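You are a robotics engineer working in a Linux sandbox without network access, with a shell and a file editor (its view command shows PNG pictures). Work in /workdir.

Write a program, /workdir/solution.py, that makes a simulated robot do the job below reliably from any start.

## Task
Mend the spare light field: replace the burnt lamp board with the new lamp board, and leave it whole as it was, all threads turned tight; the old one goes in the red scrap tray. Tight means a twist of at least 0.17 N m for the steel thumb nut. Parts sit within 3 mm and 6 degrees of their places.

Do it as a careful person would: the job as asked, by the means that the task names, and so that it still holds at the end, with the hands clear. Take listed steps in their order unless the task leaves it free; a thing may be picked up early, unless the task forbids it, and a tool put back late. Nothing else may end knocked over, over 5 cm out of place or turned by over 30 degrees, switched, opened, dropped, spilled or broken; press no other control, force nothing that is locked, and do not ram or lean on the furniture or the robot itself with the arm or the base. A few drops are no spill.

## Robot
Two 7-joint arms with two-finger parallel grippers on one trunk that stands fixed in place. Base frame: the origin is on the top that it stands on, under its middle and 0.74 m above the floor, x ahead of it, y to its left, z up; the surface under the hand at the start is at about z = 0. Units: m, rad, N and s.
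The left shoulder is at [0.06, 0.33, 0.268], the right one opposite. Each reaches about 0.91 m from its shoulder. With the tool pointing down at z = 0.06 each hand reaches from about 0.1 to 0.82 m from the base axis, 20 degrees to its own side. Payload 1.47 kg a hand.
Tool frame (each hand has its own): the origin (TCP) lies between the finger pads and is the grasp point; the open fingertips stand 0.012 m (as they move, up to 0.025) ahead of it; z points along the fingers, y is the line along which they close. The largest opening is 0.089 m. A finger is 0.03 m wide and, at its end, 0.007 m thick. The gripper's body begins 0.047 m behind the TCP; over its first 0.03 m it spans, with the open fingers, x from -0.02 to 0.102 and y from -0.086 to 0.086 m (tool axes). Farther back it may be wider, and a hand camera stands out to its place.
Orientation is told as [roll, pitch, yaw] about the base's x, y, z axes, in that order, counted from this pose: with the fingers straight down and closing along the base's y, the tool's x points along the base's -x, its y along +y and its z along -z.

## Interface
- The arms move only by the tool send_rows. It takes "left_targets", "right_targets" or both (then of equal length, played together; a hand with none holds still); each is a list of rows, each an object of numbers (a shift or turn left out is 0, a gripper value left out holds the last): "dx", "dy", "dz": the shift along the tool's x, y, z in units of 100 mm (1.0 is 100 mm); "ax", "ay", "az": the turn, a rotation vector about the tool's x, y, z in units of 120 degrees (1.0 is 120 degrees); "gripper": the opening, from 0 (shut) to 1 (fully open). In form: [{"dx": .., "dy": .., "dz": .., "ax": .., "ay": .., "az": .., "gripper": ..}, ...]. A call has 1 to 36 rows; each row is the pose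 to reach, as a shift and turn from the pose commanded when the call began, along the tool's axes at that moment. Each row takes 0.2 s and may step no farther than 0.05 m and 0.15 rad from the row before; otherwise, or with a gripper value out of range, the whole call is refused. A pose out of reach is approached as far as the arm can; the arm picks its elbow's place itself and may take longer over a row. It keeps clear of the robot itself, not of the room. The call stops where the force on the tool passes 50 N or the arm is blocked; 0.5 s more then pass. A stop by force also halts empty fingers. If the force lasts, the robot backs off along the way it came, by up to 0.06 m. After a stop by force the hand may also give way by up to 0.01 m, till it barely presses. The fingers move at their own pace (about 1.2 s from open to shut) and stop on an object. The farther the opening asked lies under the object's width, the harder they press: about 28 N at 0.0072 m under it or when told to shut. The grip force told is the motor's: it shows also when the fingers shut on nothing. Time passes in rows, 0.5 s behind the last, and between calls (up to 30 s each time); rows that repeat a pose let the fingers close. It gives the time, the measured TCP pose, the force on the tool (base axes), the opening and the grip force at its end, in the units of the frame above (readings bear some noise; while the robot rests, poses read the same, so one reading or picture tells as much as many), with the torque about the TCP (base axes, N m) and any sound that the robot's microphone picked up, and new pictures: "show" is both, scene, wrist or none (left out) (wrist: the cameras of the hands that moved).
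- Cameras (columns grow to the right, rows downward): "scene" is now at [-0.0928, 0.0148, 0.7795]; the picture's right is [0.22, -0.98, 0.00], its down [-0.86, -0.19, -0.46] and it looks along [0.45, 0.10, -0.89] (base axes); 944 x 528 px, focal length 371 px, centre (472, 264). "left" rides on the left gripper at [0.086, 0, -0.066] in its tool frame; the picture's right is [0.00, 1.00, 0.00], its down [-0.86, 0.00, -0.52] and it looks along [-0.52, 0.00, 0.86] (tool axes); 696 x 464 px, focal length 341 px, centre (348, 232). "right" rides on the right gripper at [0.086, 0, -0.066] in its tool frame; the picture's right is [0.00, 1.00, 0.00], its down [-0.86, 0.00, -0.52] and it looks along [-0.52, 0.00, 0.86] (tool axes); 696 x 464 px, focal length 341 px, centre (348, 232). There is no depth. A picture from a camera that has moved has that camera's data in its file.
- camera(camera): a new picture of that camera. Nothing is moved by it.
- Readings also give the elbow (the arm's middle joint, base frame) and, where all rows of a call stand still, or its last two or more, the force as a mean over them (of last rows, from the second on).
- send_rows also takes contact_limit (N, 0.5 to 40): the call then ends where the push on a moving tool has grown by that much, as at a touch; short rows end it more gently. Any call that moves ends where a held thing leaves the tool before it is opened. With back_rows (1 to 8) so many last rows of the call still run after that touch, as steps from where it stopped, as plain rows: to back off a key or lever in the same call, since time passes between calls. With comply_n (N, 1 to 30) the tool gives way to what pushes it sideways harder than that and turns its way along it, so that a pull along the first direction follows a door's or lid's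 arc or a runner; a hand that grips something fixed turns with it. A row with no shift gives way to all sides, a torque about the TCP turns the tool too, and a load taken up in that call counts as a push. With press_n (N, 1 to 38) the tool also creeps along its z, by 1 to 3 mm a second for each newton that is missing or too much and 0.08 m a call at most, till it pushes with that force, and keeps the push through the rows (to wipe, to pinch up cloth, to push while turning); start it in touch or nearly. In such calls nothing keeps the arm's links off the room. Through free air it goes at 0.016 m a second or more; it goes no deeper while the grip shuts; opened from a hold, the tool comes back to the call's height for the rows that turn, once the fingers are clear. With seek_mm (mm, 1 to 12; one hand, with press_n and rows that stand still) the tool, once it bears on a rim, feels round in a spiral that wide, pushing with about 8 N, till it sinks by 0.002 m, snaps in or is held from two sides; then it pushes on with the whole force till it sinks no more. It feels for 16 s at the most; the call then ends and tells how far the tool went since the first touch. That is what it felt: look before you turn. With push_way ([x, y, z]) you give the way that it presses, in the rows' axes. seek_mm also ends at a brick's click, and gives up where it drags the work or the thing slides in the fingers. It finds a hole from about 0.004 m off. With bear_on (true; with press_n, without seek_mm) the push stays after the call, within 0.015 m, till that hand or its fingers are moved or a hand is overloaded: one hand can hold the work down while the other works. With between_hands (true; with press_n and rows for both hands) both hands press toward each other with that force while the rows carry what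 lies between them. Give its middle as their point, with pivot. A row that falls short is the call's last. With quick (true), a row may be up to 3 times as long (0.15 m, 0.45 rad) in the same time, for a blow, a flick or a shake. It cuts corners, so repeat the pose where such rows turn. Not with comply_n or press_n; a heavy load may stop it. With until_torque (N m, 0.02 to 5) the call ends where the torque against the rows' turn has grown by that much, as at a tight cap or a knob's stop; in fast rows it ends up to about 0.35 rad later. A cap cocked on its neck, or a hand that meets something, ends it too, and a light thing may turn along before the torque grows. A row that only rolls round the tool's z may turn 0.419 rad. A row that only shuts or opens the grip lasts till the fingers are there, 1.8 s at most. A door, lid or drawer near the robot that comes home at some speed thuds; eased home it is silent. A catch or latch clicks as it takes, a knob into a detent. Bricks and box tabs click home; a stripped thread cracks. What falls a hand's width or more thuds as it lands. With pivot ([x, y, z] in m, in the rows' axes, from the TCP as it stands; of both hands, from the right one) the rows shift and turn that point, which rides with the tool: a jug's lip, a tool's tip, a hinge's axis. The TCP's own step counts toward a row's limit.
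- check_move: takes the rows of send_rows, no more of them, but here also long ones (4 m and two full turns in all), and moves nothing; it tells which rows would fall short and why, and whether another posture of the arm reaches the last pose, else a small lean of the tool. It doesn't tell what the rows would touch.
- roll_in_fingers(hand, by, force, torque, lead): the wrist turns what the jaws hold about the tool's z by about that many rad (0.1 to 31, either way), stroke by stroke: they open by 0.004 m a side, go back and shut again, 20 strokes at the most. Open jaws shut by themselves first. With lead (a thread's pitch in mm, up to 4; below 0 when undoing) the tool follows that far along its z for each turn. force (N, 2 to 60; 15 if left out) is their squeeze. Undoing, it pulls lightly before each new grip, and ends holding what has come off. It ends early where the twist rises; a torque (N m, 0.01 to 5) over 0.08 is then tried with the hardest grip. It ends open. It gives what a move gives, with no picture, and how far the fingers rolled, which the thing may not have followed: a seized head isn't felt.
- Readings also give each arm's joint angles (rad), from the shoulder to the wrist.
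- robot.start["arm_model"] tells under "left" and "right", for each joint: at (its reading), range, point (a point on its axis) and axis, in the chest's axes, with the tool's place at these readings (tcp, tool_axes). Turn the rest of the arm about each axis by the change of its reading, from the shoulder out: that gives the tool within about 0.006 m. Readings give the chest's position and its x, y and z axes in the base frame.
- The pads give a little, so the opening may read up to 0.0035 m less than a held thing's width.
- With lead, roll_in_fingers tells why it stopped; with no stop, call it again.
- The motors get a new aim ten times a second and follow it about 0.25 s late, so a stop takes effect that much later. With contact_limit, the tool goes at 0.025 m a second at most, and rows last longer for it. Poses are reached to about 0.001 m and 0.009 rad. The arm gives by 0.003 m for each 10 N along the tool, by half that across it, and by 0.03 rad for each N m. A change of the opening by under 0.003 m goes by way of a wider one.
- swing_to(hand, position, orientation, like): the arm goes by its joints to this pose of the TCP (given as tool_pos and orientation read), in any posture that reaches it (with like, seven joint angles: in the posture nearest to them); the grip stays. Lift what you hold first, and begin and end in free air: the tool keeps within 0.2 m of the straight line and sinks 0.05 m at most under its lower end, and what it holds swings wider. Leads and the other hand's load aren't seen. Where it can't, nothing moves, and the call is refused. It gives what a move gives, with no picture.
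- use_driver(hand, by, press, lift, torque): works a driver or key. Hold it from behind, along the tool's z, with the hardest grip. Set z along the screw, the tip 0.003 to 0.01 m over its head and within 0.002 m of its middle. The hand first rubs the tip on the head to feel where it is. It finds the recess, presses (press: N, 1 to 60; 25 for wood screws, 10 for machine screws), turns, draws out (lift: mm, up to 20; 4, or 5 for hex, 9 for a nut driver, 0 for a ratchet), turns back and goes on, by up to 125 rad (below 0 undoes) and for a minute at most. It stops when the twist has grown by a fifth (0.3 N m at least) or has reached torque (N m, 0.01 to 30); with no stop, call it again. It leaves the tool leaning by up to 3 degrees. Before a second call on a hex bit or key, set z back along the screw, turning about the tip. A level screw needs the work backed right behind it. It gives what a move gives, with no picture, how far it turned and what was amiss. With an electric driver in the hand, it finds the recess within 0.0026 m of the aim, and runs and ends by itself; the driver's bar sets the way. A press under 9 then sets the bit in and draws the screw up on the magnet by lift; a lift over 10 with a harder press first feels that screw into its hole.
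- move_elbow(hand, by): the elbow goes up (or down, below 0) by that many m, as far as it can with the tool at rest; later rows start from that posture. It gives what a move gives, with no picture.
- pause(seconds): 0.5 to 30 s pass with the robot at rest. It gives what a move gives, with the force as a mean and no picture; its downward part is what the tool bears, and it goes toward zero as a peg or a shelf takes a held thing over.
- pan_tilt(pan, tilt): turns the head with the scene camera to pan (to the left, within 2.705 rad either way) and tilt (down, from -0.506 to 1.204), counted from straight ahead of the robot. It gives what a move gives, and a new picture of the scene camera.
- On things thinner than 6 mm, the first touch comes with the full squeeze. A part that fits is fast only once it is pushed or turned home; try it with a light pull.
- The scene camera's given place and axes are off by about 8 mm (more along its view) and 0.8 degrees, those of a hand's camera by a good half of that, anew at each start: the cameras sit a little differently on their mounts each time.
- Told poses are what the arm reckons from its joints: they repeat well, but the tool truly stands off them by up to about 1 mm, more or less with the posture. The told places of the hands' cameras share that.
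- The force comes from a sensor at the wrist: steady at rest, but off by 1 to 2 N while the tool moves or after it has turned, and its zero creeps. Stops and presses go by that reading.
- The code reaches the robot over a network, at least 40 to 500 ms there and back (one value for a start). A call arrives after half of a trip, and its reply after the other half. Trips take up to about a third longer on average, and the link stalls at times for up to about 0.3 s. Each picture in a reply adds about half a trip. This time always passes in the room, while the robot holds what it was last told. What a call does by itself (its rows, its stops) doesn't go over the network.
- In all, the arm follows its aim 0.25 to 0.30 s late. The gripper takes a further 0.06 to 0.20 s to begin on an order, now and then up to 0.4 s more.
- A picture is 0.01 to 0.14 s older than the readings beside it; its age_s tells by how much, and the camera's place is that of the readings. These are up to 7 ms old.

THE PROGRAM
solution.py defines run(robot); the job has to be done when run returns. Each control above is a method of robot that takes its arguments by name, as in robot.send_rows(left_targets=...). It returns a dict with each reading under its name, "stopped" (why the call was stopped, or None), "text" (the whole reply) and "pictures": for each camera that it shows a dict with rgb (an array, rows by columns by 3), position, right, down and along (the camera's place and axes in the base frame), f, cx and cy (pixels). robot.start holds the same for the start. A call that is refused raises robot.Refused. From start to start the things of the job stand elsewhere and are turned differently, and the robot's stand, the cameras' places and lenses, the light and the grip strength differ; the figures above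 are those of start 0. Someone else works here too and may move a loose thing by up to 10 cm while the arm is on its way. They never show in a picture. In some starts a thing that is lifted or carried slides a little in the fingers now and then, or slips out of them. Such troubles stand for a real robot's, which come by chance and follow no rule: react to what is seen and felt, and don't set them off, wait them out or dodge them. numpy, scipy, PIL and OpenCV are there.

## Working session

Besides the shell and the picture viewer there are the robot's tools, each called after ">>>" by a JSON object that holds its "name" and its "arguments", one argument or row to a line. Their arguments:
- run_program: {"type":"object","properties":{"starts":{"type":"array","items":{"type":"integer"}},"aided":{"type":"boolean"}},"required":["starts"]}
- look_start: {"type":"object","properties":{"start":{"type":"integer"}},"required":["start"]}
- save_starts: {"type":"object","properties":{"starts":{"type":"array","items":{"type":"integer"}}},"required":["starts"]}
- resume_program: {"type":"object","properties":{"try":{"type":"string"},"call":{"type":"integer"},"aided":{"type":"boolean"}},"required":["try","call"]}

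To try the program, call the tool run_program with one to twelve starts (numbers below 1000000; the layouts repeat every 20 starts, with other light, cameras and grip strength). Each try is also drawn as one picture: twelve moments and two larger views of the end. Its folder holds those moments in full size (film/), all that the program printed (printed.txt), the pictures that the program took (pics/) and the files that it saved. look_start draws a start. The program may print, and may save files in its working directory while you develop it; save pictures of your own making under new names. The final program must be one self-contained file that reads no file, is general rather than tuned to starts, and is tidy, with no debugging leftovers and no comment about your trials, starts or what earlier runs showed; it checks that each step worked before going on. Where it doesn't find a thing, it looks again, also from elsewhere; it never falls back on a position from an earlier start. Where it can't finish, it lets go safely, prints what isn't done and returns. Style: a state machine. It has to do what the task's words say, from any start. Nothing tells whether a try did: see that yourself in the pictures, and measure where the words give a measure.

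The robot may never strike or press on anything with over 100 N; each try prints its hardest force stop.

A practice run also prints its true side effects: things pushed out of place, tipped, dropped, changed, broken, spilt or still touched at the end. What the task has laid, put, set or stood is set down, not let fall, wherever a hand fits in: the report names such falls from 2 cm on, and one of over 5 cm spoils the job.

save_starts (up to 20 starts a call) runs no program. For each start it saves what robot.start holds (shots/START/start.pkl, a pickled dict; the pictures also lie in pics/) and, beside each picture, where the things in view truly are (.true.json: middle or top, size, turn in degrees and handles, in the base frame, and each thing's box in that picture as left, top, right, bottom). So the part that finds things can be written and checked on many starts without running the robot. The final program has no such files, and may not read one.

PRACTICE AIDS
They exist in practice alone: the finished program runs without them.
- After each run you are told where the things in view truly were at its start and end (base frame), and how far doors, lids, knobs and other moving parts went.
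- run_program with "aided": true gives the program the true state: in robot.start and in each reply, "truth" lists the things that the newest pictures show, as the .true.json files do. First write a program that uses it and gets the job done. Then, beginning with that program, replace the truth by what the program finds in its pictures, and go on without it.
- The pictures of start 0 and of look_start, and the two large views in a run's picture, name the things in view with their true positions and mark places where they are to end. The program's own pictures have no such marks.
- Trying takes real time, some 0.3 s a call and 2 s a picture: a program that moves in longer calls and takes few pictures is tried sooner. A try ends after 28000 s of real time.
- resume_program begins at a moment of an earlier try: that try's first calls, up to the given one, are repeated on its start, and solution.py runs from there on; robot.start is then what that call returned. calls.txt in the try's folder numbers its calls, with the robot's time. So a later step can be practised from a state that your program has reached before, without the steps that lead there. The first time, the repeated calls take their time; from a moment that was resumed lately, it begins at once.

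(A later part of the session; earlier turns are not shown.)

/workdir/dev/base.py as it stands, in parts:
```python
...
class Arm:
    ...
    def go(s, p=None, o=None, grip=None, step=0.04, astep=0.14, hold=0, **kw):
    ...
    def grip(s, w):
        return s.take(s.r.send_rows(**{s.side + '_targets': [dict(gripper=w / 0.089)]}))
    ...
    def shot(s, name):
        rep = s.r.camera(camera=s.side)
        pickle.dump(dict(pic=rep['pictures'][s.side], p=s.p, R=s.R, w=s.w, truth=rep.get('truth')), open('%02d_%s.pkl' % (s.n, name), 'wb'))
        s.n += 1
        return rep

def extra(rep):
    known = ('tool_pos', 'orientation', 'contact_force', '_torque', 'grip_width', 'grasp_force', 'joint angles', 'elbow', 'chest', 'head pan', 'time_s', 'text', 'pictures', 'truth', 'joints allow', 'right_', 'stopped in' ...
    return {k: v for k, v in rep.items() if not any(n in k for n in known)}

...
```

View /workdir/pics/a.png

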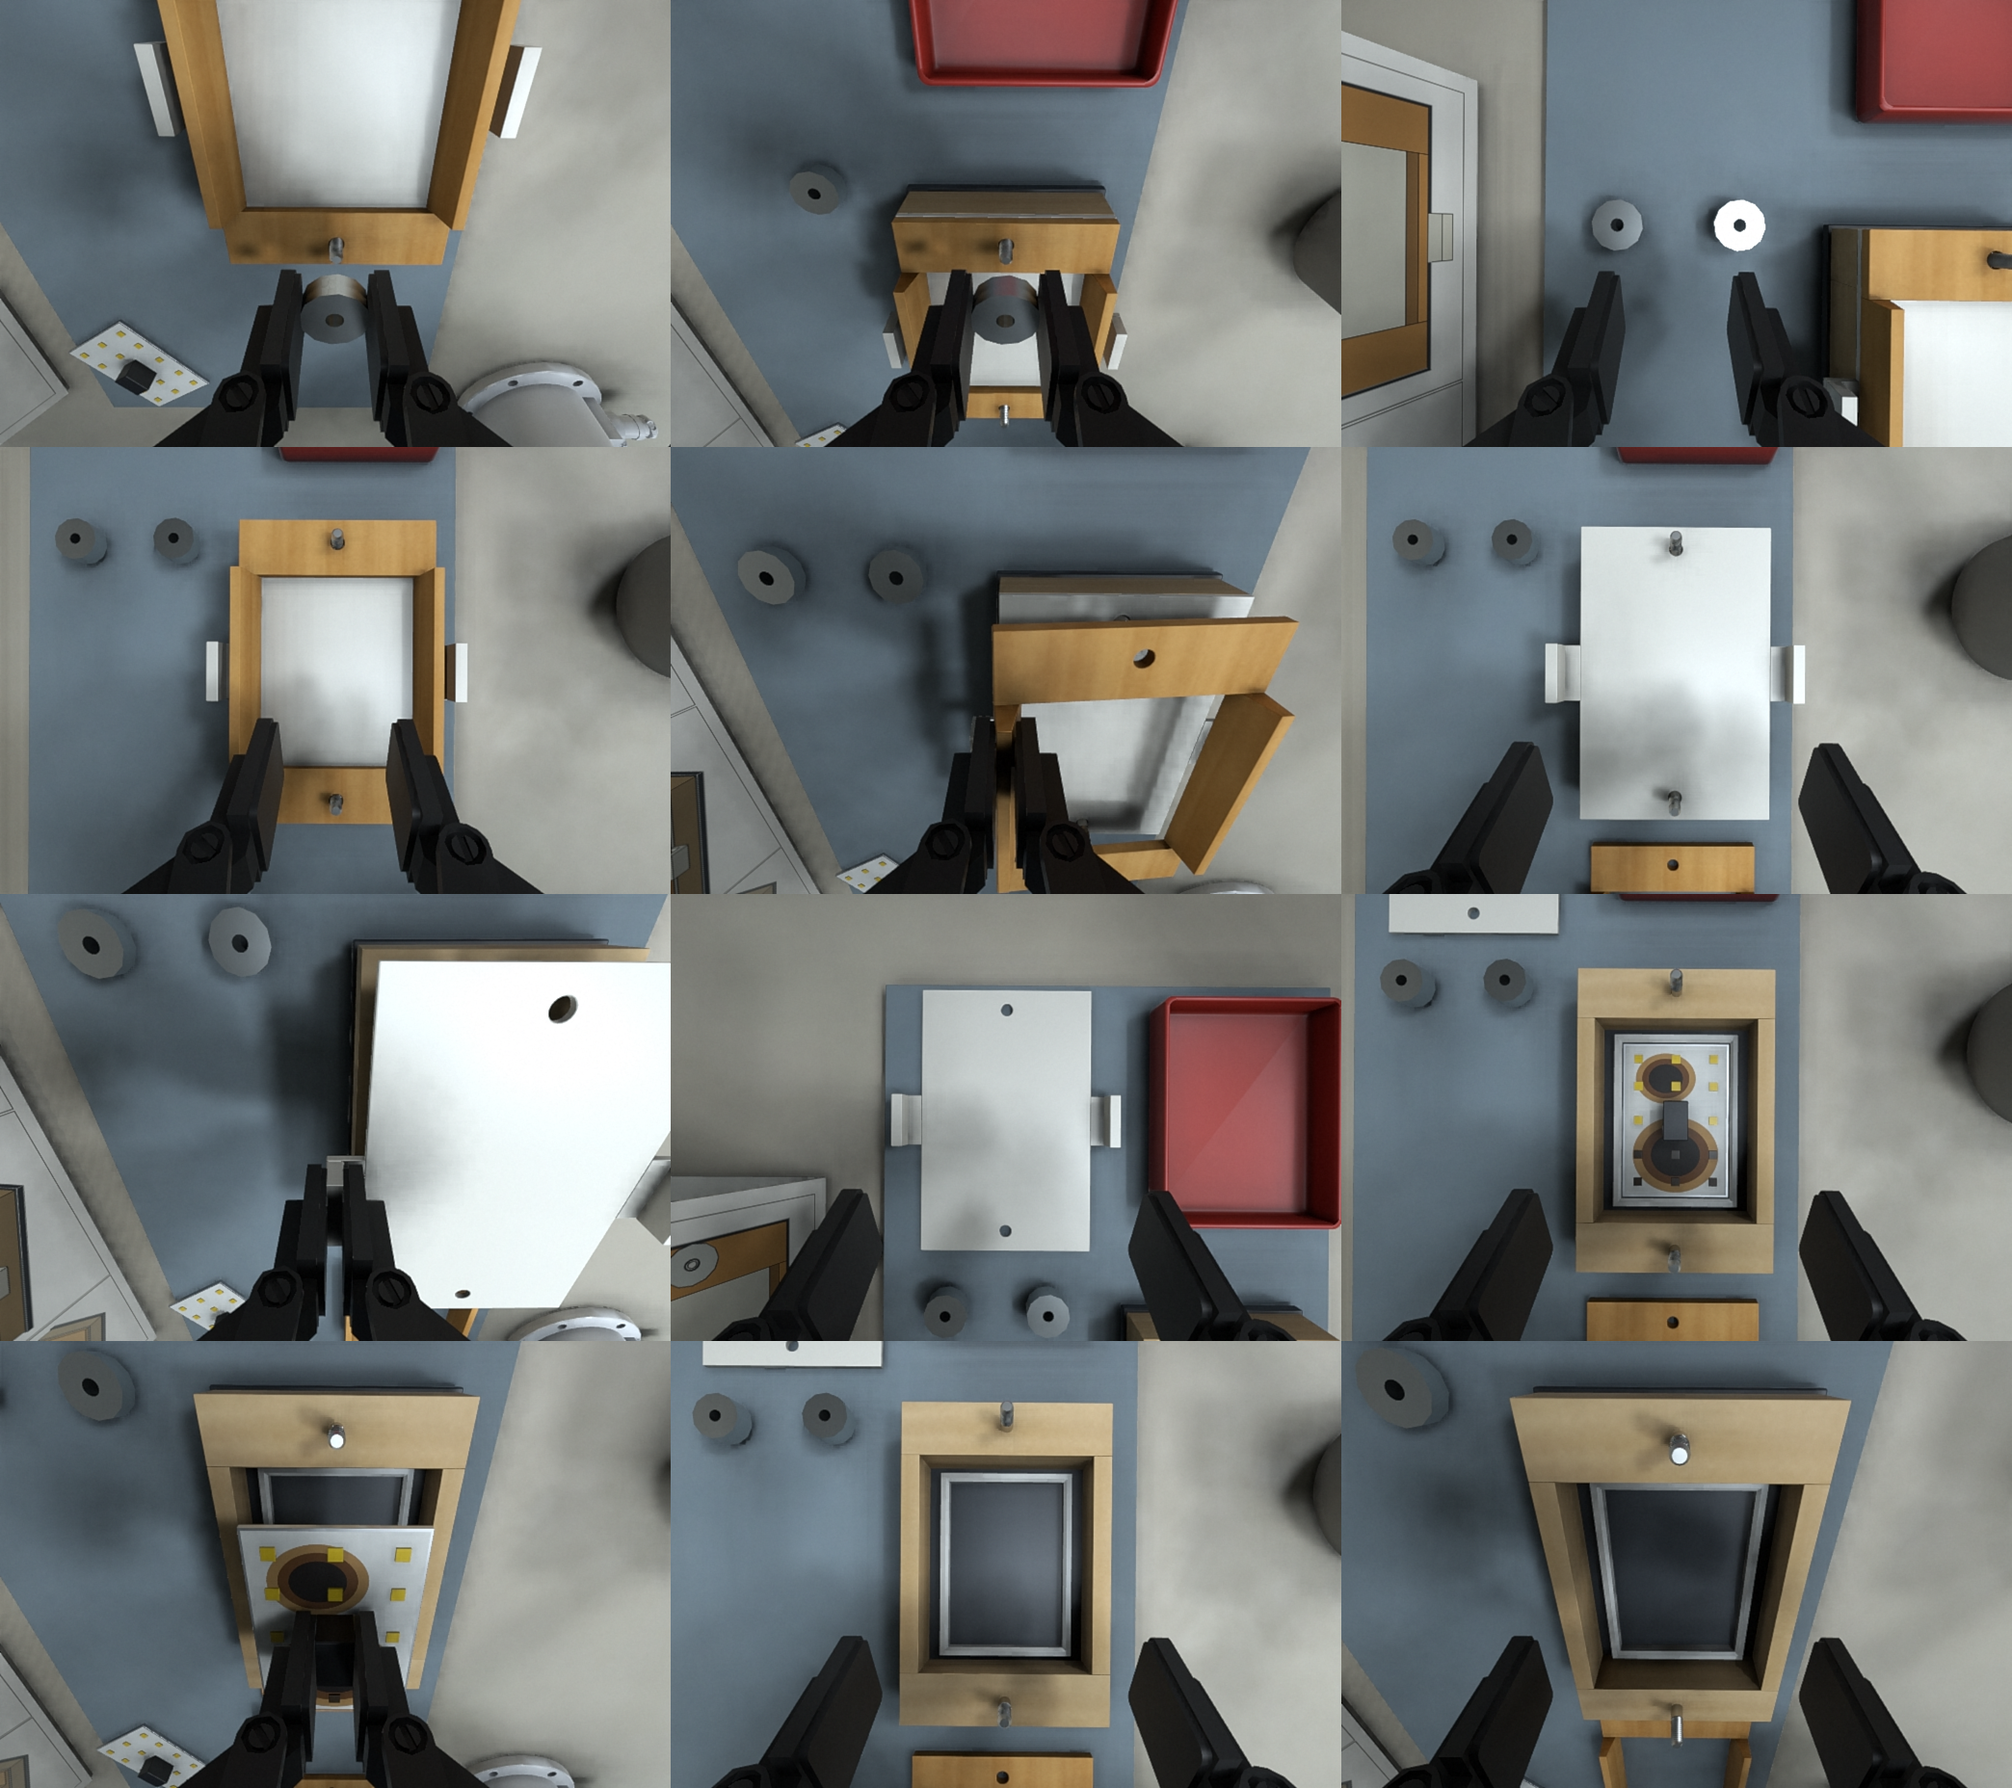

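```bash
cd /workdir && cat > dev/crop.py <<'EOF'
import sys, pickle, numpy as np
from PIL import Image
def load(f):
    if f.endswith('.pkl'): return Image.fromarray(pickle.load(open(f,'rb'))['pic']['rgb'])
    return Image.open(f).convert('RGB')
out=sys.argv[1]; ims=[]
for a in sys.argv[2:]:
    f,b=a.split(':'); x0,y0,x1,y1,k=map(int,b.split(','))
    im=load(f).crop((x0,y0,x1,y1)); ims.append(im.resize((im.size[0]*k,im.size[1]*k),Image.BICUBIC))
W=Image.new('RGB',(sum(i.size[0] for i in ims),max(i.size[1] for i in ims))); x=0
for i in ims: W.paste(i,(x,0)); x+=i.size[0]
W.save(out)
EOF
python3 dev/crop.py pics/a.png runs/005_start0/16_frame_held.pkl:560,230,670,330,5 runs/005_start0/17_frame_held2.pkl:300,200,410,300,5 runs/005_start0/32_empty3.pkl:240,130,320,230,5
```

```text
(no output)
```

View /workdir/pics/a.png

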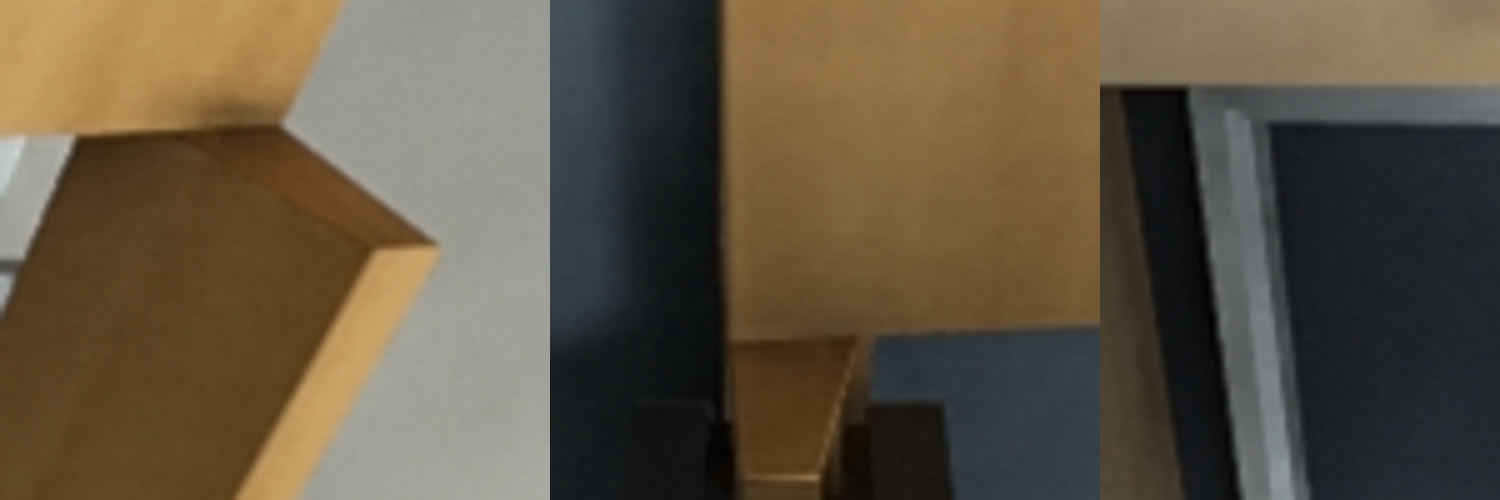

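```bash
cd /workdir && cat > dev/e5.py <<'EOF'

def run(robot):
    try: job(robot)
    except SystemError: pass

def tr(rep, name):
    for t in rep.get('truth') or []:
        if name in t['name']: return t

def job(robot):
    L, Rr = Arm(robot, 'left'), Arm(robot, 'right')
    Rr.go([0.30, -0.5, 0.3], [0, 0, 0])
    c = np.array(tr(robot.start, 'housing')['centre']); c[2] = 0
    H = math.pi / 2
    Y = [0, 0, H]
    V = [0, 0.54, H]
    L.go(c + [0.06, 0.04, 0.3], V); L.shot('high')
    L.go(c + [0.12, 0.0, 0.28], [0, 0.54, 0]); L.shot('high')
    for yaw, pitch in ((0, 0.2), (H, 0.54), (H, 0), (math.pi, 0.2), (4.4, 0.2)):
        L.go(c + [0, 0, 0.11], [0, pitch, yaw], hold=1); L.shot('cal')
    out = []
    b = tr(robot.start, 'new')
    for k in range(3):
        q = np.array(b['centre'])
        L.go([q[0], q[1] + 0.04, 0.11], V, grip=0.089, hold=1)
        b = tr(L.shot('board'), 'new') or tr(robot.camera(camera='scene'), 'new'); q = np.array(b['centre'])
        yaw = math.radians(b['yaw']) % math.pi
        L.go([q[0], q[1], 0.08], [0, 0, yaw], grip=0.03)
        b = tr(L.shot('board'), 'new'); print('above', L.rep['time_s'], q, b and b['centre'], b and b['tilt'])
        L.go([q[0], q[1], q[2] + 0.021], [0, 0, yaw], contact_limit=4)
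        L.grip(0); b = tr(L.rep, 'new'); print('gripped', L.w, L.gf, b and b['centre'])
        for p in ([q[0], q[1], 0.06], c + [0.13, -0.15, 0.06], c + [0.13, 0.18, 0.06], c + [0.13, 0.18, 0.06], c + [0.13, -0.1 + 0.1 * k, 0.06]):
            L.go(p, Y, step=0.03)
            b = tr(L.rep, 'new')
            if b: print('  t', L.rep['time_s'], 'rel', ((np.array(b['centre']) - L.p) * 1000).round(0), b['yaw'], b['tilt'], L.w, L.gf, extra(L.rep))
        L.shot('held')
        L.go([L.p[0], L.p[1], 0.03], Y, step=0.002, contact_limit=3)
        L.grip(0.03); L.go(L.p + [0, 0, 0.06]); b = tr(L.rep, 'new')
EOF
cat dev/base.py dev/e5.py > solution.py
```

```text
(no output)
```

>>> {"name": "run_program", "arguments": {
  "starts": [1,2,3,5,6,7,10,14],
  "aided": true
}}

```text
start 1: the program ran to its end; ended at 95 s after 60 calls; force stops 0; side effects: none; picture: runs/006_start1/film.png
truly, at the start (base frame, m): light field housing middle [0.238, 0.045, 0.036], turned -90.0 degrees; new lamp board middle [0.396, 0.262, 0.018], turned -112.0 degrees; opal pane middle [0.238, 0.045, 0.049], turned -90.0 degrees; wooden field frame middle [0.238, 0.045, 0.054], turned -90.0 degrees; steel thumb nut middle [0.238, 0.113, 0.057], turned -90.0 degrees; steel thumb nut middle [0.238, -0.023, 0.057], turned -90.0 degrees; scrap tray top [0.225, -0.155, 0.013], turned 90.0 degrees; light field leaflet middle [0.562, -0.002, 0.133], turned -92.0 degrees; repair kit board middle [0.3, 0.045, 0.005], turned -90.0 degrees; red scrap tray middle [0.225, -0.155, 0.02], turned -90.0 degrees
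truly, at the end (base frame, m): light field housing middle [0.238, 0.045, 0.036], turned -90.0 degrees; new lamp board middle [0.369, 0.146, 0.018], turned -89.0 degrees; opal pane middle [0.238, 0.045, 0.049], turned -90.0 degrees; wooden field frame middle [0.238, 0.045, 0.054], turned -90.0 degrees; steel thumb nut middle [0.238, 0.113, 0.057], turned -90.0 degrees; steel thumb nut middle [0.238, -0.023, 0.057], turned -90.0 degrees; scrap tray top [0.225, -0.155, 0.013], turned 90.0 degrees; repair kit board middle [0.3, 0.045, 0.005], turned -90.0 degrees; light field leaflet middle [0.562, -0.002, 0.133], turned -92.0 degrees; red scrap tray middle [0.225, -0.155, 0.02], turned -90.0 degrees; calculator middle [0.575, -0.575, 0.01], turned -82.0 degrees
above 31.0 [0.396 0.262 0.018] [0.396, 0.262, 0.018] 0
gripped 0.014 27.9 [0.396, 0.262, 0.018]
  t 36.4 rel [  0.  -0. -20.] -90.0 0 0.014 28.2 {'stopped': None}
  t 39.6 rel [  1.  -0. -22.] -90.0 0 0.014 27.9 {'stopped': None}
  t 42.6 rel [  1.   0. -21.] -90.0 0 0.014 27.7 {'stopped': None}
  t 43.5 rel [  1.   0. -20.] -90.0 0 0.014 27.4 {'stopped': None}
  t 46.1 rel [  1.  -1. -21.] -90.0 0 0.014 27.3 {'stopped': None}
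above 55.6 [ 0.368 -0.055  0.018] [0.368, -0.055, 0.018] 0
gripped 0.014 28.0 [0.368, -0.055, 0.018]
  t 60.7 rel [  1.  -1. -21.] -90.0 0 0.014 27.3 {'stopped': None}
  t 61.8 rel [  1.  -0. -20.] -90.0 1 0.014 28.2 {'stopped': None}
  t 64.9 rel [  1.  -1. -20.] -90.0 0 0.014 27.4 {'stopped': None}
  t 65.9 rel [  0.  -0. -20.] -90.0 0 0.014 27.6 {'stopped': None}
  t 68.0 rel [  1.  -0. -21.] -90.0 0 0.014 28.1 {'stopped': None}
above 77.4 [0.369 0.043 0.018] [0.369, 0.043, 0.018] 0
gripped 0.014 28.3 [0.371, 0.043, 0.018]
  t 82.2 rel [  1.   1. -20.] -90.0 0 0.014 27.9 {'stopped': None}
  t 83.9 rel [  1.   1. -21.] -90.0 0 0.014 27.8 {'stopped': None}
  t 86.8 rel [  1.   1. -20.] -90.0 0 0.014 27.5 {'stopped': None}
  t 87.9 rel [  2.   1. -20.] -90.0 1 0.014 27.8 {'stopped': None}
  t 89.2 rel [  1.   1. -21.] -90.0 0 0.014 27.7 {'stopped': None}

start 2: the program ran to its end; ended at 94 s after 60 calls; force stops 0; side effects: none; picture: runs/006_start2/film.png
truly, at the start (base frame, m): light field housing middle [0.288, -0.005, 0.036], turned -90.0 degrees; new lamp board middle [0.449, 0.28, 0.017], turned 98.0 degrees; opal pane middle [0.288, -0.005, 0.049], turned -90.0 degrees; wooden field frame middle [0.288, -0.005, 0.054], turned -90.0 degrees; steel thumb nut middle [0.288, 0.063, 0.057], turned -90.0 degrees; steel thumb nut middle [0.288, -0.073, 0.057], turned -90.0 degrees; scrap tray top [0.275, -0.205, 0.013], turned 90.0 degrees; repair kit board middle [0.35, -0.005, 0.005], turned -90.0 degrees; light field leaflet middle [0.617, -0.062, 0.133], turned -88.0 degrees; red scrap tray middle [0.275, -0.205, 0.02], turned -90.0 degrees
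truly, at the end (base frame, m): light field housing middle [0.288, -0.005, 0.036], turned -90.0 degrees; new lamp board middle [0.417, 0.095, 0.018], turned 90.0 degrees; opal pane middle [0.288, -0.005, 0.049], turned -90.0 degrees; wooden field frame middle [0.288, -0.005, 0.054], turned -90.0 degrees; steel thumb nut middle [0.288, 0.063, 0.057], turned -90.0 degrees; steel thumb nut middle [0.288, -0.073, 0.057], turned -90.0 degrees; scrap tray top [0.275, -0.205, 0.013], turned 90.0 degrees; repair kit board middle [0.35, -0.005, 0.005], turned -90.0 degrees; light field leaflet middle [0.617, -0.062, 0.133], turned -88.0 degrees; red scrap tray middle [0.275, -0.205, 0.02], turned -90.0 degrees
above 30.7 [0.449 0.28  0.017] [0.449, 0.28, 0.017] 10
gripped 0.0141 28.3 [0.448, 0.279, 0.018]
  t 36.0 rel [  0.  -0. -21.] 90.0 4 0.0141 28.3 {'stopped': None}
  t 39.5 rel [  0.  -1. -22.] 90.0 5 0.0141 27.7 {'stopped': None, 'left hand out of reach, approached as far as the arm can': 'row 14 (row 14: joint 1 at its end (1 is at the shoulder); short by 0.007 m and 0.0 rad)'}
  t 42.3 rel [ -1.  -1. -21.] 90.0 4 0.0141 27.7 {'stopped': None}
  t 43.2 rel [  0.  -1. -21.] 90.0 5 0.0141 27.9 {'stopped': None}
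  t 45.9 rel [ -1.  -1. -22.] 90.0 4 0.0141 28.1 {'stopped': None}
above 54.8 [ 0.417 -0.106  0.018] [0.417, -0.106, 0.018] 0
gripped 0.0141 28.2 [0.417, -0.106, 0.018]
  t 59.8 rel [ -0.  -0. -20.] 89.0 0 0.0141 27.7 {'stopped': None}
  t 60.9 rel [ -0.  -0. -21.] 90.0 1 0.0141 28.1 {'stopped': None, 'left hand out of reach, approached as far as the arm can': 'row 1 (row 1: joint 1 at its end (1 is at the shoulder); short by 0.012 m and 0.0 rad)'}
  t 63.5 rel [ -1.  -1. -21.] 90.0 0 0.0141 27.9 {'stopped': None}
  t 64.4 rel [ -1.  -1. -21.] 90.0 0 0.0141 28.0 {'stopped': None}
  t 66.5 rel [ -1.  -1. -20.] 90.0 0 0.0141 28.7 {'stopped': None}
above 76.5 [ 0.418 -0.006  0.018] [0.418, -0.006, 0.018] 0
gripped 0.0141 28.1 [0.417, -0.006, 0.018]
  t 81.5 rel [ -1.   0. -20.] 90.0 0 0.0141 27.4 {'stopped': None}
  t 83.0 rel [ -1.  -0. -20.] 90.0 0 0.0141 27.4 {'stopped': None, 'left hand out of reach, approached as far as the arm can': 'row 4 (row 4: joint 1 at its end (1 is at the shoulder); short by 0.006 m and 0.0 rad)'}
  t 85.7 rel [ -1.  -1. -20.] 90.0 1 0.0141 27.7 {'stopped': None}
  t 86.6 rel [  0.  -0. -20.] 90.0 0 0.0141 27.6 {'stopped': None}
  t 87.9 rel [ -1.  -0. -20.] 90.0 0 0.0141 28.0 {'stopped': None}

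start 3: the program ran to its end; ended at 106 s after 60 calls; force stops 0; side effects: none; picture: runs/006_start3/film.png
truly, at the start (base frame, m): light field housing middle [0.238, 0.045, 0.036], turned -90.0 degrees; new lamp board middle [0.388, 0.141, 0.018], turned 165.0 degrees; opal pane middle [0.238, 0.045, 0.049], turned -90.0 degrees; wooden field frame middle [0.238, 0.045, 0.054], turned -90.0 degrees; steel thumb nut middle [0.238, 0.113, 0.057], turned -90.0 degrees; steel thumb nut middle [0.238, -0.023, 0.057], turned -90.0 degrees; scrap tray top [0.225, -0.155, 0.013], turned 90.0 degrees; light field leaflet middle [0.565, 0.053, 0.133], turned -89.0 degrees; red scrap tray middle [0.225, -0.155, 0.02], turned -90.0 degrees; repair kit board middle [0.3, 0.045, 0.005], turned -90.0 degrees
truly, at the end (base frame, m): light field housing middle [0.238, 0.045, 0.036], turned -90.0 degrees; new lamp board middle [0.367, 0.144, 0.018], turned 90.0 degrees; opal pane middle [0.238, 0.045, 0.049], turned -90.0 degrees; wooden field frame middle [0.238, 0.045, 0.054], turned -90.0 degrees; steel thumb nut middle [0.238, 0.113, 0.057], turned -90.0 degrees; steel thumb nut middle [0.238, -0.023, 0.057], turned -90.0 degrees; scrap tray top [0.225, -0.155, 0.013], turned 90.0 degrees; repair kit board middle [0.3, 0.045, 0.005], turned -90.0 degrees; light field leaflet middle [0.565, 0.053, 0.133], turned -89.0 degrees; red scrap tray middle [0.225, -0.155, 0.02], turned -90.0 degrees; calculator middle [0.575, -0.575, 0.01], turned -82.0 degrees
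above 35.1 [0.388 0.141 0.018] [0.388, 0.141, 0.018] 0
gripped 0.014 27.8 [0.388, 0.14, 0.018]
  t 42.5 rel [ -1.  -0. -21.] 90.0 0 0.014 28.0 {'stopped': None}
  t 45.2 rel [ -1.  -1. -21.] 90.0 1 0.014 28.4 {'stopped': None}
  t 48.4 rel [ -1.  -1. -24.] 90.0 0 0.014 27.6 {'stopped': None}
  t 49.5 rel [ -0.  -1. -24.] 90.0 0 0.014 28.2 {'stopped': None}
  t 52.4 rel [ -1.  -0. -24.] 90.0 0 0.014 28.2 {'stopped': None}
above 62.2 [ 0.368 -0.056  0.018] [0.368, -0.056, 0.018] 0
gripped 0.014 27.9 [0.367, -0.056, 0.018]
  t 67.9 rel [ -1.   1. -21.] 90.0 0 0.014 28.0 {'stopped': None}
  t 69.1 rel [ -1.   1. -21.] 90.0 0 0.014 28.4 {'stopped': None}
  t 72.4 rel [ -1.   1. -21.] 90.0 0 0.014 27.9 {'stopped': None}
  t 73.4 rel [ -0.   1. -21.] 90.0 0 0.014 27.5 {'stopped': None}
  t 75.7 rel [ -1.   1. -21.] 90.0 0 0.014 27.8 {'stopped': None}
above 86.3 [0.368 0.045 0.018] [0.368, 0.045, 0.018] 0
gripped 0.014 27.5 [0.367, 0.045, 0.018]
  t 91.9 rel [ -1.  -0. -21.] 90.0 1 0.014 28.1 {'stopped': None}
  t 94.0 rel [ -1.   0. -26.] 90.0 0 0.014 28.0 {'stopped': None}
  t 97.2 rel [ -1.   1. -26.] 90.0 1 0.014 27.8 {'stopped': None}
  t 98.3 rel [ -1.  -0. -26.] 90.0 0 0.014 27.8 {'stopped': None}
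  t 99.7 rel [ -0.  -0. -26.] 90.0 0 0.014 27.8 {'stopped': None}

start 5: the program ran to its end; ended at 117 s after 60 calls; force stops 0; side effects: none; picture: runs/006_start5/film.png
truly, at the start (base frame, m): light field housing middle [0.288, 0.095, 0.036], turned -90.0 degrees; new lamp board middle [0.438, 0.249, 0.018], turned 69.0 degrees; opal pane middle [0.288, 0.095, 0.049], turned -90.0 degrees; wooden field frame middle [0.288, 0.095, 0.054], turned -90.0 degrees; steel thumb nut middle [0.288, 0.163, 0.057], turned -90.0 degrees; steel thumb nut middle [0.288, 0.027, 0.057], turned -90.0 degrees; scrap tray top [0.275, -0.105, 0.013], turned 90.0 degrees; light field leaflet middle [0.628, 0.129, 0.133], turned -90.0 degrees; red scrap tray middle [0.275, -0.105, 0.02], turned -90.0 degrees; repair kit board middle [0.35, 0.095, 0.005], turned -90.0 degrees
truly, at the end (base frame, m): light field housing middle [0.288, 0.095, 0.036], turned -90.0 degrees; new lamp board middle [0.417, 0.195, 0.018], turned 90.0 degrees; opal pane middle [0.288, 0.095, 0.049], turned -90.0 degrees; wooden field frame middle [0.288, 0.095, 0.054], turned -90.0 degrees; steel thumb nut middle [0.288, 0.163, 0.057], turned -90.0 degrees; steel thumb nut middle [0.288, 0.027, 0.057], turned -90.0 degrees; scrap tray top [0.275, -0.105, 0.013], turned 90.0 degrees; repair kit board middle [0.35, 0.095, 0.005], turned -90.0 degrees; light field leaflet middle [0.628, 0.129, 0.133], turned -90.0 degrees; red scrap tray middle [0.275, -0.105, 0.02], turned -90.0 degrees; calculator middle [0.625, -0.525, 0.01], turned -82.0 degrees
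above 38.0 [0.438 0.249 0.018] [0.438, 0.249, 0.018] 0
gripped 0.014 28.2 [0.437, 0.25, 0.018]
  t 44.6 rel [ -0.   0. -20.] 90.0 1 0.014 28.3 {'stopped': None}
  t 47.8 rel [ -1.   1. -21.] 90.0 0 0.014 27.9 {'stopped': None}
  t 51.0 rel [ -1.   0. -21.] 90.0 0 0.014 28.0 {'stopped': None}
  t 52.1 rel [ -1.   1. -20.] 90.0 0 0.014 27.6 {'stopped': None}
  t 55.9 rel [ -0.   1. -20.] 90.0 0 0.014 27.9 {'stopped': None}
above 68.4 [ 0.419 -0.004  0.018] [0.419, -0.004, 0.018] 0
gripped 0.014 28.0 [0.419, -0.004, 0.018]
  t 75.1 rel [ -1.   0. -22.] 90.0 1 0.014 28.5 {'stopped': None}
  t 76.5 rel [  1.   1. -21.] 90.0 1 0.014 28.1 {'stopped': None}
  t 79.9 rel [ -0.  -0. -21.] 90.0 1 0.014 28.0 {'stopped': None}
  t 81.1 rel [ -1.   0. -21.] 90.0 0 0.014 28.0 {'stopped': None}
  t 83.3 rel [  0.   1. -21.] 90.0 0 0.014 28.2 {'stopped': None}
above 94.7 [0.418 0.095 0.018] [0.418, 0.095, 0.018] 0
gripped 0.014 27.7 [0.417, 0.095, 0.018]
  t 101.1 rel [ -0.   0. -21.] 90.0 0 0.014 27.2 {'stopped': None}
  t 103.1 rel [  0.   0. -22.] 90.0 0 0.014 28.0 {'stopped': None}
  t 106.5 rel [ -0.   0. -21.] 90.0 0 0.014 28.0 {'stopped': None}
  t 107.6 rel [  0.  -0. -21.] 90.0 0 0.014 27.8 {'stopped': None}
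  t 109.2 rel [ -0.  -0. -21.] 90.0 0 0.014 27.7 {'stopped': None}

start 6: the program ran to its end; ended at 91 s after 60 calls; force stops 0; side effects: none; picture: runs/006_start6/film.png
truly, at the start (base frame, m): light field housing middle [0.238, 0.045, 0.036], turned -90.0 degrees; new lamp board middle [0.394, 0.328, 0.018], turned -78.0 degrees; opal pane middle [0.238, 0.045, 0.049], turned -90.0 degrees; wooden field frame middle [0.238, 0.045, 0.054], turned -90.0 degrees; steel thumb nut middle [0.238, 0.113, 0.057], turned -90.0 degrees; steel thumb nut middle [0.238, -0.023, 0.057], turned -90.0 degrees; scrap tray top [0.225, -0.155, 0.013], turned 90.0 degrees; light field leaflet middle [0.582, 0.018, 0.133], turned -90.0 degrees; repair kit board middle [0.3, 0.045, 0.005], turned -90.0 degrees; red scrap tray middle [0.225, -0.155, 0.02], turned -90.0 degrees
truly, at the end (base frame, m): light field housing middle [0.238, 0.045, 0.036], turned -90.0 degrees; new lamp board middle [0.368, 0.145, 0.018], turned -90.0 degrees; opal pane middle [0.238, 0.045, 0.049], turned -90.0 degrees; wooden field frame middle [0.238, 0.045, 0.054], turned -90.0 degrees; steel thumb nut middle [0.238, 0.113, 0.057], turned -90.0 degrees; steel thumb nut middle [0.238, -0.023, 0.057], turned -90.0 degrees; scrap tray top [0.225, -0.155, 0.013], turned 90.0 degrees; repair kit board middle [0.3, 0.045, 0.005], turned -90.0 degrees; light field leaflet middle [0.582, 0.018, 0.133], turned -90.0 degrees; red scrap tray middle [0.225, -0.155, 0.02], turned -90.0 degrees; calculator middle [0.575, -0.575, 0.01], turned -82.0 degrees
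above 30.0 [0.394 0.328 0.018] [0.394, 0.328, 0.018] 10
gripped 0.0141 27.6 [0.394, 0.327, 0.018]
  t 34.9 rel [  1.  -1. -21.] -89.0 7 0.0141 27.8 {'stopped': None}
  t 38.7 rel [ -0.  -1. -21.] -90.0 7 0.0141 27.6 {'stopped': None}
  t 41.7 rel [ -0.  -1. -21.] -89.0 7 0.0141 28.2 {'stopped': None}
  t 42.6 rel [  0.  -1. -21.] -90.0 7 0.0141 27.8 {'stopped': None}
  t 45.2 rel [  0.  -1. -22.] -90.0 6 0.0141 27.7 {'stopped': None}
above 53.5 [ 0.368 -0.057  0.018] [0.368, -0.057, 0.018] 0
gripped 0.0141 28.0 [0.368, -0.057, 0.018]
  t 58.2 rel [  1.  -0. -21.] -90.0 0 0.0141 28.1 {'stopped': None}
  t 59.2 rel [  1.  -1. -21.] -90.0 0 0.0141 28.3 {'stopped': None}
  t 62.3 rel [ -0.  -0. -21.] -90.0 0 0.0141 27.4 {'stopped': None}
  t 63.1 rel [ -0.  -0. -20.] -90.0 0 0.0141 27.7 {'stopped': None}
  t 65.2 rel [  0.  -0. -21.] -90.0 0 0.0141 27.7 {'stopped': None}
above 73.9 [0.369 0.044 0.018] [0.369, 0.044, 0.018] 0
gripped 0.0141 28.1 [0.369, 0.044, 0.018]
  t 78.6 rel [ -0.   0. -21.] -90.0 0 0.0141 28.3 {'stopped': None}
  t 80.2 rel [  0.   1. -20.] -90.0 0 0.0141 27.8 {'stopped': None}
  t 83.1 rel [  0.   1. -21.] -90.0 0 0.0141 27.6 {'stopped': None}
  t 83.9 rel [ -0.   1. -21.] -90.0 0 0.0141 27.5 {'stopped': None}
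  t 85.2 rel [  1.   1. -20.] -90.0 0 0.0141 28.0 {'stopped': None}

start 7: the program ran to its end; ended at 94 s after 60 calls; force stops 0; side effects: none; picture: runs/006_start7/film.png
truly, at the start (base frame, m): light field housing middle [0.238, 0.045, 0.036], turned -90.0 degrees; new lamp board middle [0.386, 0.025, 0.018], turned 101.0 degrees; opal pane middle [0.238, 0.045, 0.049], turned -90.0 degrees; wooden field frame middle [0.238, 0.045, 0.054], turned -90.0 degrees; steel thumb nut middle [0.238, 0.113, 0.057], turned -90.0 degrees; steel thumb nut middle [0.238, -0.023, 0.057], turned -90.0 degrees; scrap tray top [0.225, -0.155, 0.013], turned 90.0 degrees; light field leaflet middle [0.573, 0.021, 0.133], turned -91.0 degrees; repair kit board middle [0.3, 0.045, 0.005], turned -90.0 degrees; red scrap tray middle [0.225, -0.155, 0.02], turned -90.0 degrees
truly, at the end (base frame, m): light field housing middle [0.238, 0.045, 0.036], turned -90.0 degrees; new lamp board middle [0.369, 0.146, 0.018], turned 90.0 degrees; opal pane middle [0.238, 0.045, 0.049], turned -90.0 degrees; wooden field frame middle [0.238, 0.045, 0.054], turned -90.0 degrees; steel thumb nut middle [0.238, 0.113, 0.057], turned -90.0 degrees; steel thumb nut middle [0.238, -0.023, 0.057], turned -90.0 degrees; scrap tray top [0.225, -0.155, 0.013], turned 90.0 degrees; repair kit board middle [0.3, 0.045, 0.005], turned -90.0 degrees; light field leaflet middle [0.573, 0.021, 0.133], turned -91.0 degrees; red scrap tray middle [0.225, -0.155, 0.02], turned -90.0 degrees; calculator middle [0.575, -0.575, 0.01], turned -82.0 degrees
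above 31.4 [0.386 0.025 0.018] [0.386, 0.025, 0.018] 0
gripped 0.0139 28.2 [0.386, 0.025, 0.018]
  t 36.6 rel [  0.  -1. -21.] 90.0 1 0.0139 27.9 {'stopped': None}
  t 38.3 rel [  0.  -1. -20.] 90.0 0 0.0139 28.4 {'stopped': None}
  t 41.4 rel [  0.  -1. -21.] 90.0 0 0.0139 27.7 {'stopped': None}
  t 42.3 rel [  0.  -1. -21.] 90.0 0 0.0139 28.5 {'stopped': None}
  t 45.0 rel [  0.  -1. -21.] 90.0 1 0.0139 27.5 {'stopped': None}
above 54.6 [ 0.368 -0.057  0.018] [0.368, -0.057, 0.018] 0
gripped 0.0139 27.9 [0.368, -0.057, 0.018]
  t 59.5 rel [  0.   0. -21.] 90.0 0 0.0139 27.6 {'stopped': None}
  t 60.6 rel [  0.   0. -21.] 90.0 0 0.0139 28.2 {'stopped': None}
  t 63.7 rel [ -0.   1. -21.] 90.0 0 0.0139 27.8 {'stopped': None}
  t 64.6 rel [ -0.  -0. -20.] 90.0 0 0.0139 28.4 {'stopped': None}
  t 66.7 rel [  1.   0. -21.] 90.0 0 0.0139 28.1 {'stopped': None}
above 76.1 [0.369 0.045 0.018] [0.369, 0.045, 0.018] 0
gripped 0.0139 28.2 [0.369, 0.045, 0.018]
  t 81.1 rel [ -0.   1. -21.] 90.0 0 0.0139 27.3 {'stopped': None}
  t 82.8 rel [  0.   0. -21.] 90.0 1 0.0139 28.3 {'stopped': None}
  t 85.9 rel [  1.   1. -22.] 90.0 0 0.0139 28.0 {'stopped': None}
  t 86.8 rel [ -0.   1. -22.] 90.0 0 0.0139 27.6 {'stopped': None}
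  t 88.2 rel [ -0.  -0. -22.] 90.0 0 0.0139 27.9 {'stopped': None}

start 10: the program ran to its end; ended at 108 s after 60 calls; force stops 0; side effects: none; picture: runs/006_start10/film.png
truly, at the start (base frame, m): light field housing middle [0.288, -0.055, 0.036], turned -90.0 degrees; new lamp board middle [0.44, 0.172, 0.018], turned -23.0 degrees; opal pane middle [0.288, -0.055, 0.049], turned -90.0 degrees; wooden field frame middle [0.288, -0.055, 0.054], turned -90.0 degrees; steel thumb nut middle [0.288, 0.013, 0.057], turned -90.0 degrees; steel thumb nut middle [0.288, -0.123, 0.057], turned -90.0 degrees; scrap tray top [0.275, -0.255, 0.013], turned 90.0 degrees; red scrap tray middle [0.275, -0.255, 0.02], turned -90.0 degrees; light field leaflet middle [0.613, -0.01, 0.133], turned -90.0 degrees; repair kit board middle [0.35, -0.055, 0.005], turned -90.0 degrees
truly, at the end (base frame, m): light field housing middle [0.288, -0.055, 0.036], turned -90.0 degrees; new lamp board middle [0.418, 0.045, 0.018], turned -90.0 degrees; opal pane middle [0.288, -0.055, 0.049], turned -90.0 degrees; wooden field frame middle [0.288, -0.055, 0.054], turned -90.0 degrees; steel thumb nut middle [0.288, 0.013, 0.057], turned -90.0 degrees; steel thumb nut middle [0.288, -0.123, 0.057], turned -90.0 degrees; scrap tray top [0.275, -0.255, 0.013], turned 90.0 degrees; repair kit board middle [0.35, -0.055, 0.005], turned -90.0 degrees; light field leaflet middle [0.613, -0.01, 0.133], turned -90.0 degrees; red scrap tray middle [0.275, -0.255, 0.02], turned -90.0 degrees
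above 35.3 [0.44  0.172 0.018] [0.44, 0.172, 0.018] 0
gripped 0.014 28.4 [0.44, 0.172, 0.018]
  t 42.6 rel [  0.   1. -20.] -90.0 0 0.014 27.8 {'stopped': None}
  t 46.0 rel [ -0.   0. -20.] -90.0 0 0.014 27.7 {'stopped': None}
  t 49.3 rel [  0.   1. -21.] -90.0 0 0.014 27.5 {'stopped': None}
  t 50.3 rel [  0.   0. -21.] -90.0 0 0.014 27.8 {'stopped': None}
  t 53.2 rel [  0.   0. -27.] -90.0 0 0.014 28.4 {'stopped': None}
above 63.1 [ 0.419 -0.155  0.018] [0.419, -0.155, 0.018] 0
gripped 0.014 27.6 [0.418, -0.155, 0.018]
  t 68.9 rel [ -1.  -0. -20.] -90.0 1 0.014 27.9 {'stopped': None}
  t 70.1 rel [ -0.   0. -20.] -90.0 0 0.014 28.1 {'stopped': None}
  t 73.4 rel [  0.   1. -20.] -90.0 0 0.014 28.1 {'stopped': None}
  t 74.4 rel [  0.   1. -20.] -90.0 0 0.014 27.7 {'stopped': None}
  t 76.5 rel [ -1.   1. -20.] -90.0 0 0.014 28.1 {'stopped': None}
above 87.4 [ 0.418 -0.055  0.018] [0.418, -0.055, 0.018] 0
gripped 0.014 27.9 [0.418, -0.055, 0.018]
  t 93.1 rel [  0.  -1. -20.] -90.0 0 0.014 28.1 {'stopped': None}
  t 94.9 rel [ -0.   0. -20.] -90.0 0 0.014 27.7 {'stopped': None}
  t 98.2 rel [  1.  -0. -21.] -90.0 0 0.014 27.6 {'stopped': None}
  t 99.3 rel [  1.   0. -21.] -90.0 0 0.014 28.2 {'stopped': None}
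  t 100.8 rel [  1.  -1. -21.] -90.0 0 0.014 28.3 {'stopped': None}

start 14: the program ran to its end; ended at 108 s after 60 calls; force stops 0; side effects: none; picture: runs/006_start14/film.png
truly, at the start (base frame, m): light field housing middle [0.226, -0.004, 0.036], turned -89.0 degrees; new lamp board middle [0.395, 0.295, 0.016], turned -89.0 degrees; opal pane middle [0.226, -0.004, 0.049], turned -89.0 degrees; wooden field frame middle [0.226, -0.004, 0.054], turned -89.0 degrees; steel thumb nut middle [0.225, 0.064, 0.057], turned -89.0 degrees; steel thumb nut middle [0.226, -0.072, 0.057], turned -89.0 degrees; scrap tray top [0.215, -0.204, 0.013], turned 91.0 degrees; light field leaflet middle [0.546, -0.017, 0.133], turned -91.0 degrees; repair kit board middle [0.288, -0.003, 0.005], turned -89.0 degrees; red scrap tray middle [0.215, -0.204, 0.02], turned -89.0 degrees; calculator middle [0.575, -0.625, 0.01], turned -82.0 degrees
truly, at the end (base frame, m): light field housing middle [0.226, -0.004, 0.036], turned -89.0 degrees; new lamp board middle [0.356, 0.096, 0.018], turned -90.0 degrees; opal pane middle [0.226, -0.004, 0.049], turned -89.0 degrees; wooden field frame middle [0.226, -0.004, 0.054], turned -89.0 degrees; steel thumb nut middle [0.225, 0.064, 0.057], turned -89.0 degrees; steel thumb nut middle [0.226, -0.072, 0.057], turned -89.0 degrees; scrap tray top [0.215, -0.204, 0.013], turned 91.0 degrees; repair kit board middle [0.288, -0.003, 0.005], turned -89.0 degrees; light field leaflet middle [0.546, -0.017, 0.133], turned -91.0 degrees; red scrap tray middle [0.215, -0.204, 0.02], turned -89.0 degrees; calculator middle [0.575, -0.625, 0.01], turned -82.0 degrees
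above 34.4 [0.395 0.295 0.016] [0.395, 0.295, 0.016] 9
gripped 0.0139 28.1 [0.395, 0.295, 0.016]
  t 40.3 rel [ -0.  -1. -22.] -90.0 8 0.0139 27.3 {'stopped': None}
  t 44.4 rel [ -1.  -0. -22.] -90.0 8 0.0139 27.7 {'stopped': None}
  t 47.6 rel [  0.  -0. -22.] -90.0 8 0.0139 28.0 {'stopped': None}
  t 48.7 rel [  0.  -0. -22.] -90.0 9 0.0139 27.7 {'stopped': None}
  t 51.6 rel [ -0.   0. -22.] -90.0 8 0.0139 28.2 {'stopped': None}
above 62.1 [ 0.355 -0.106  0.018] [0.355, -0.106, 0.018] 0
gripped 0.0139 27.8 [0.354, -0.106, 0.018]
  t 68.0 rel [ -0.   0. -21.] -90.0 0 0.0139 28.0 {'stopped': None}
  t 69.3 rel [ -1.  -0. -22.] -90.0 0 0.0139 27.9 {'stopped': None}
  t 72.4 rel [  0.   0. -22.] -90.0 0 0.0139 28.0 {'stopped': None}
  t 73.5 rel [ -0.  -0. -22.] -90.0 0 0.0139 28.1 {'stopped': None}
  t 75.8 rel [ -1.   0. -21.] -90.0 0 0.0139 28.0 {'stopped': None}
above 86.8 [ 0.356 -0.005  0.018] [0.356, -0.005, 0.018] 0
gripped 0.0139 28.0 [0.356, -0.005, 0.018]
  t 92.8 rel [ -0.   0. -21.] -90.0 0 0.0139 27.7 {'stopped': None}
  t 94.8 rel [  0.   0. -21.] -90.0 0 0.0139 28.5 {'stopped': None}
  t 98.1 rel [  0.  -0. -21.] -90.0 0 0.0139 28.0 {'stopped': None}
  t 99.2 rel [ -0.   0. -22.] -90.0 0 0.0139 27.8 {'stopped': None}
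  t 100.6 rel [ -0.   0. -21.] -90.0 0 0.0139 27.7 {'stopped': None}
```

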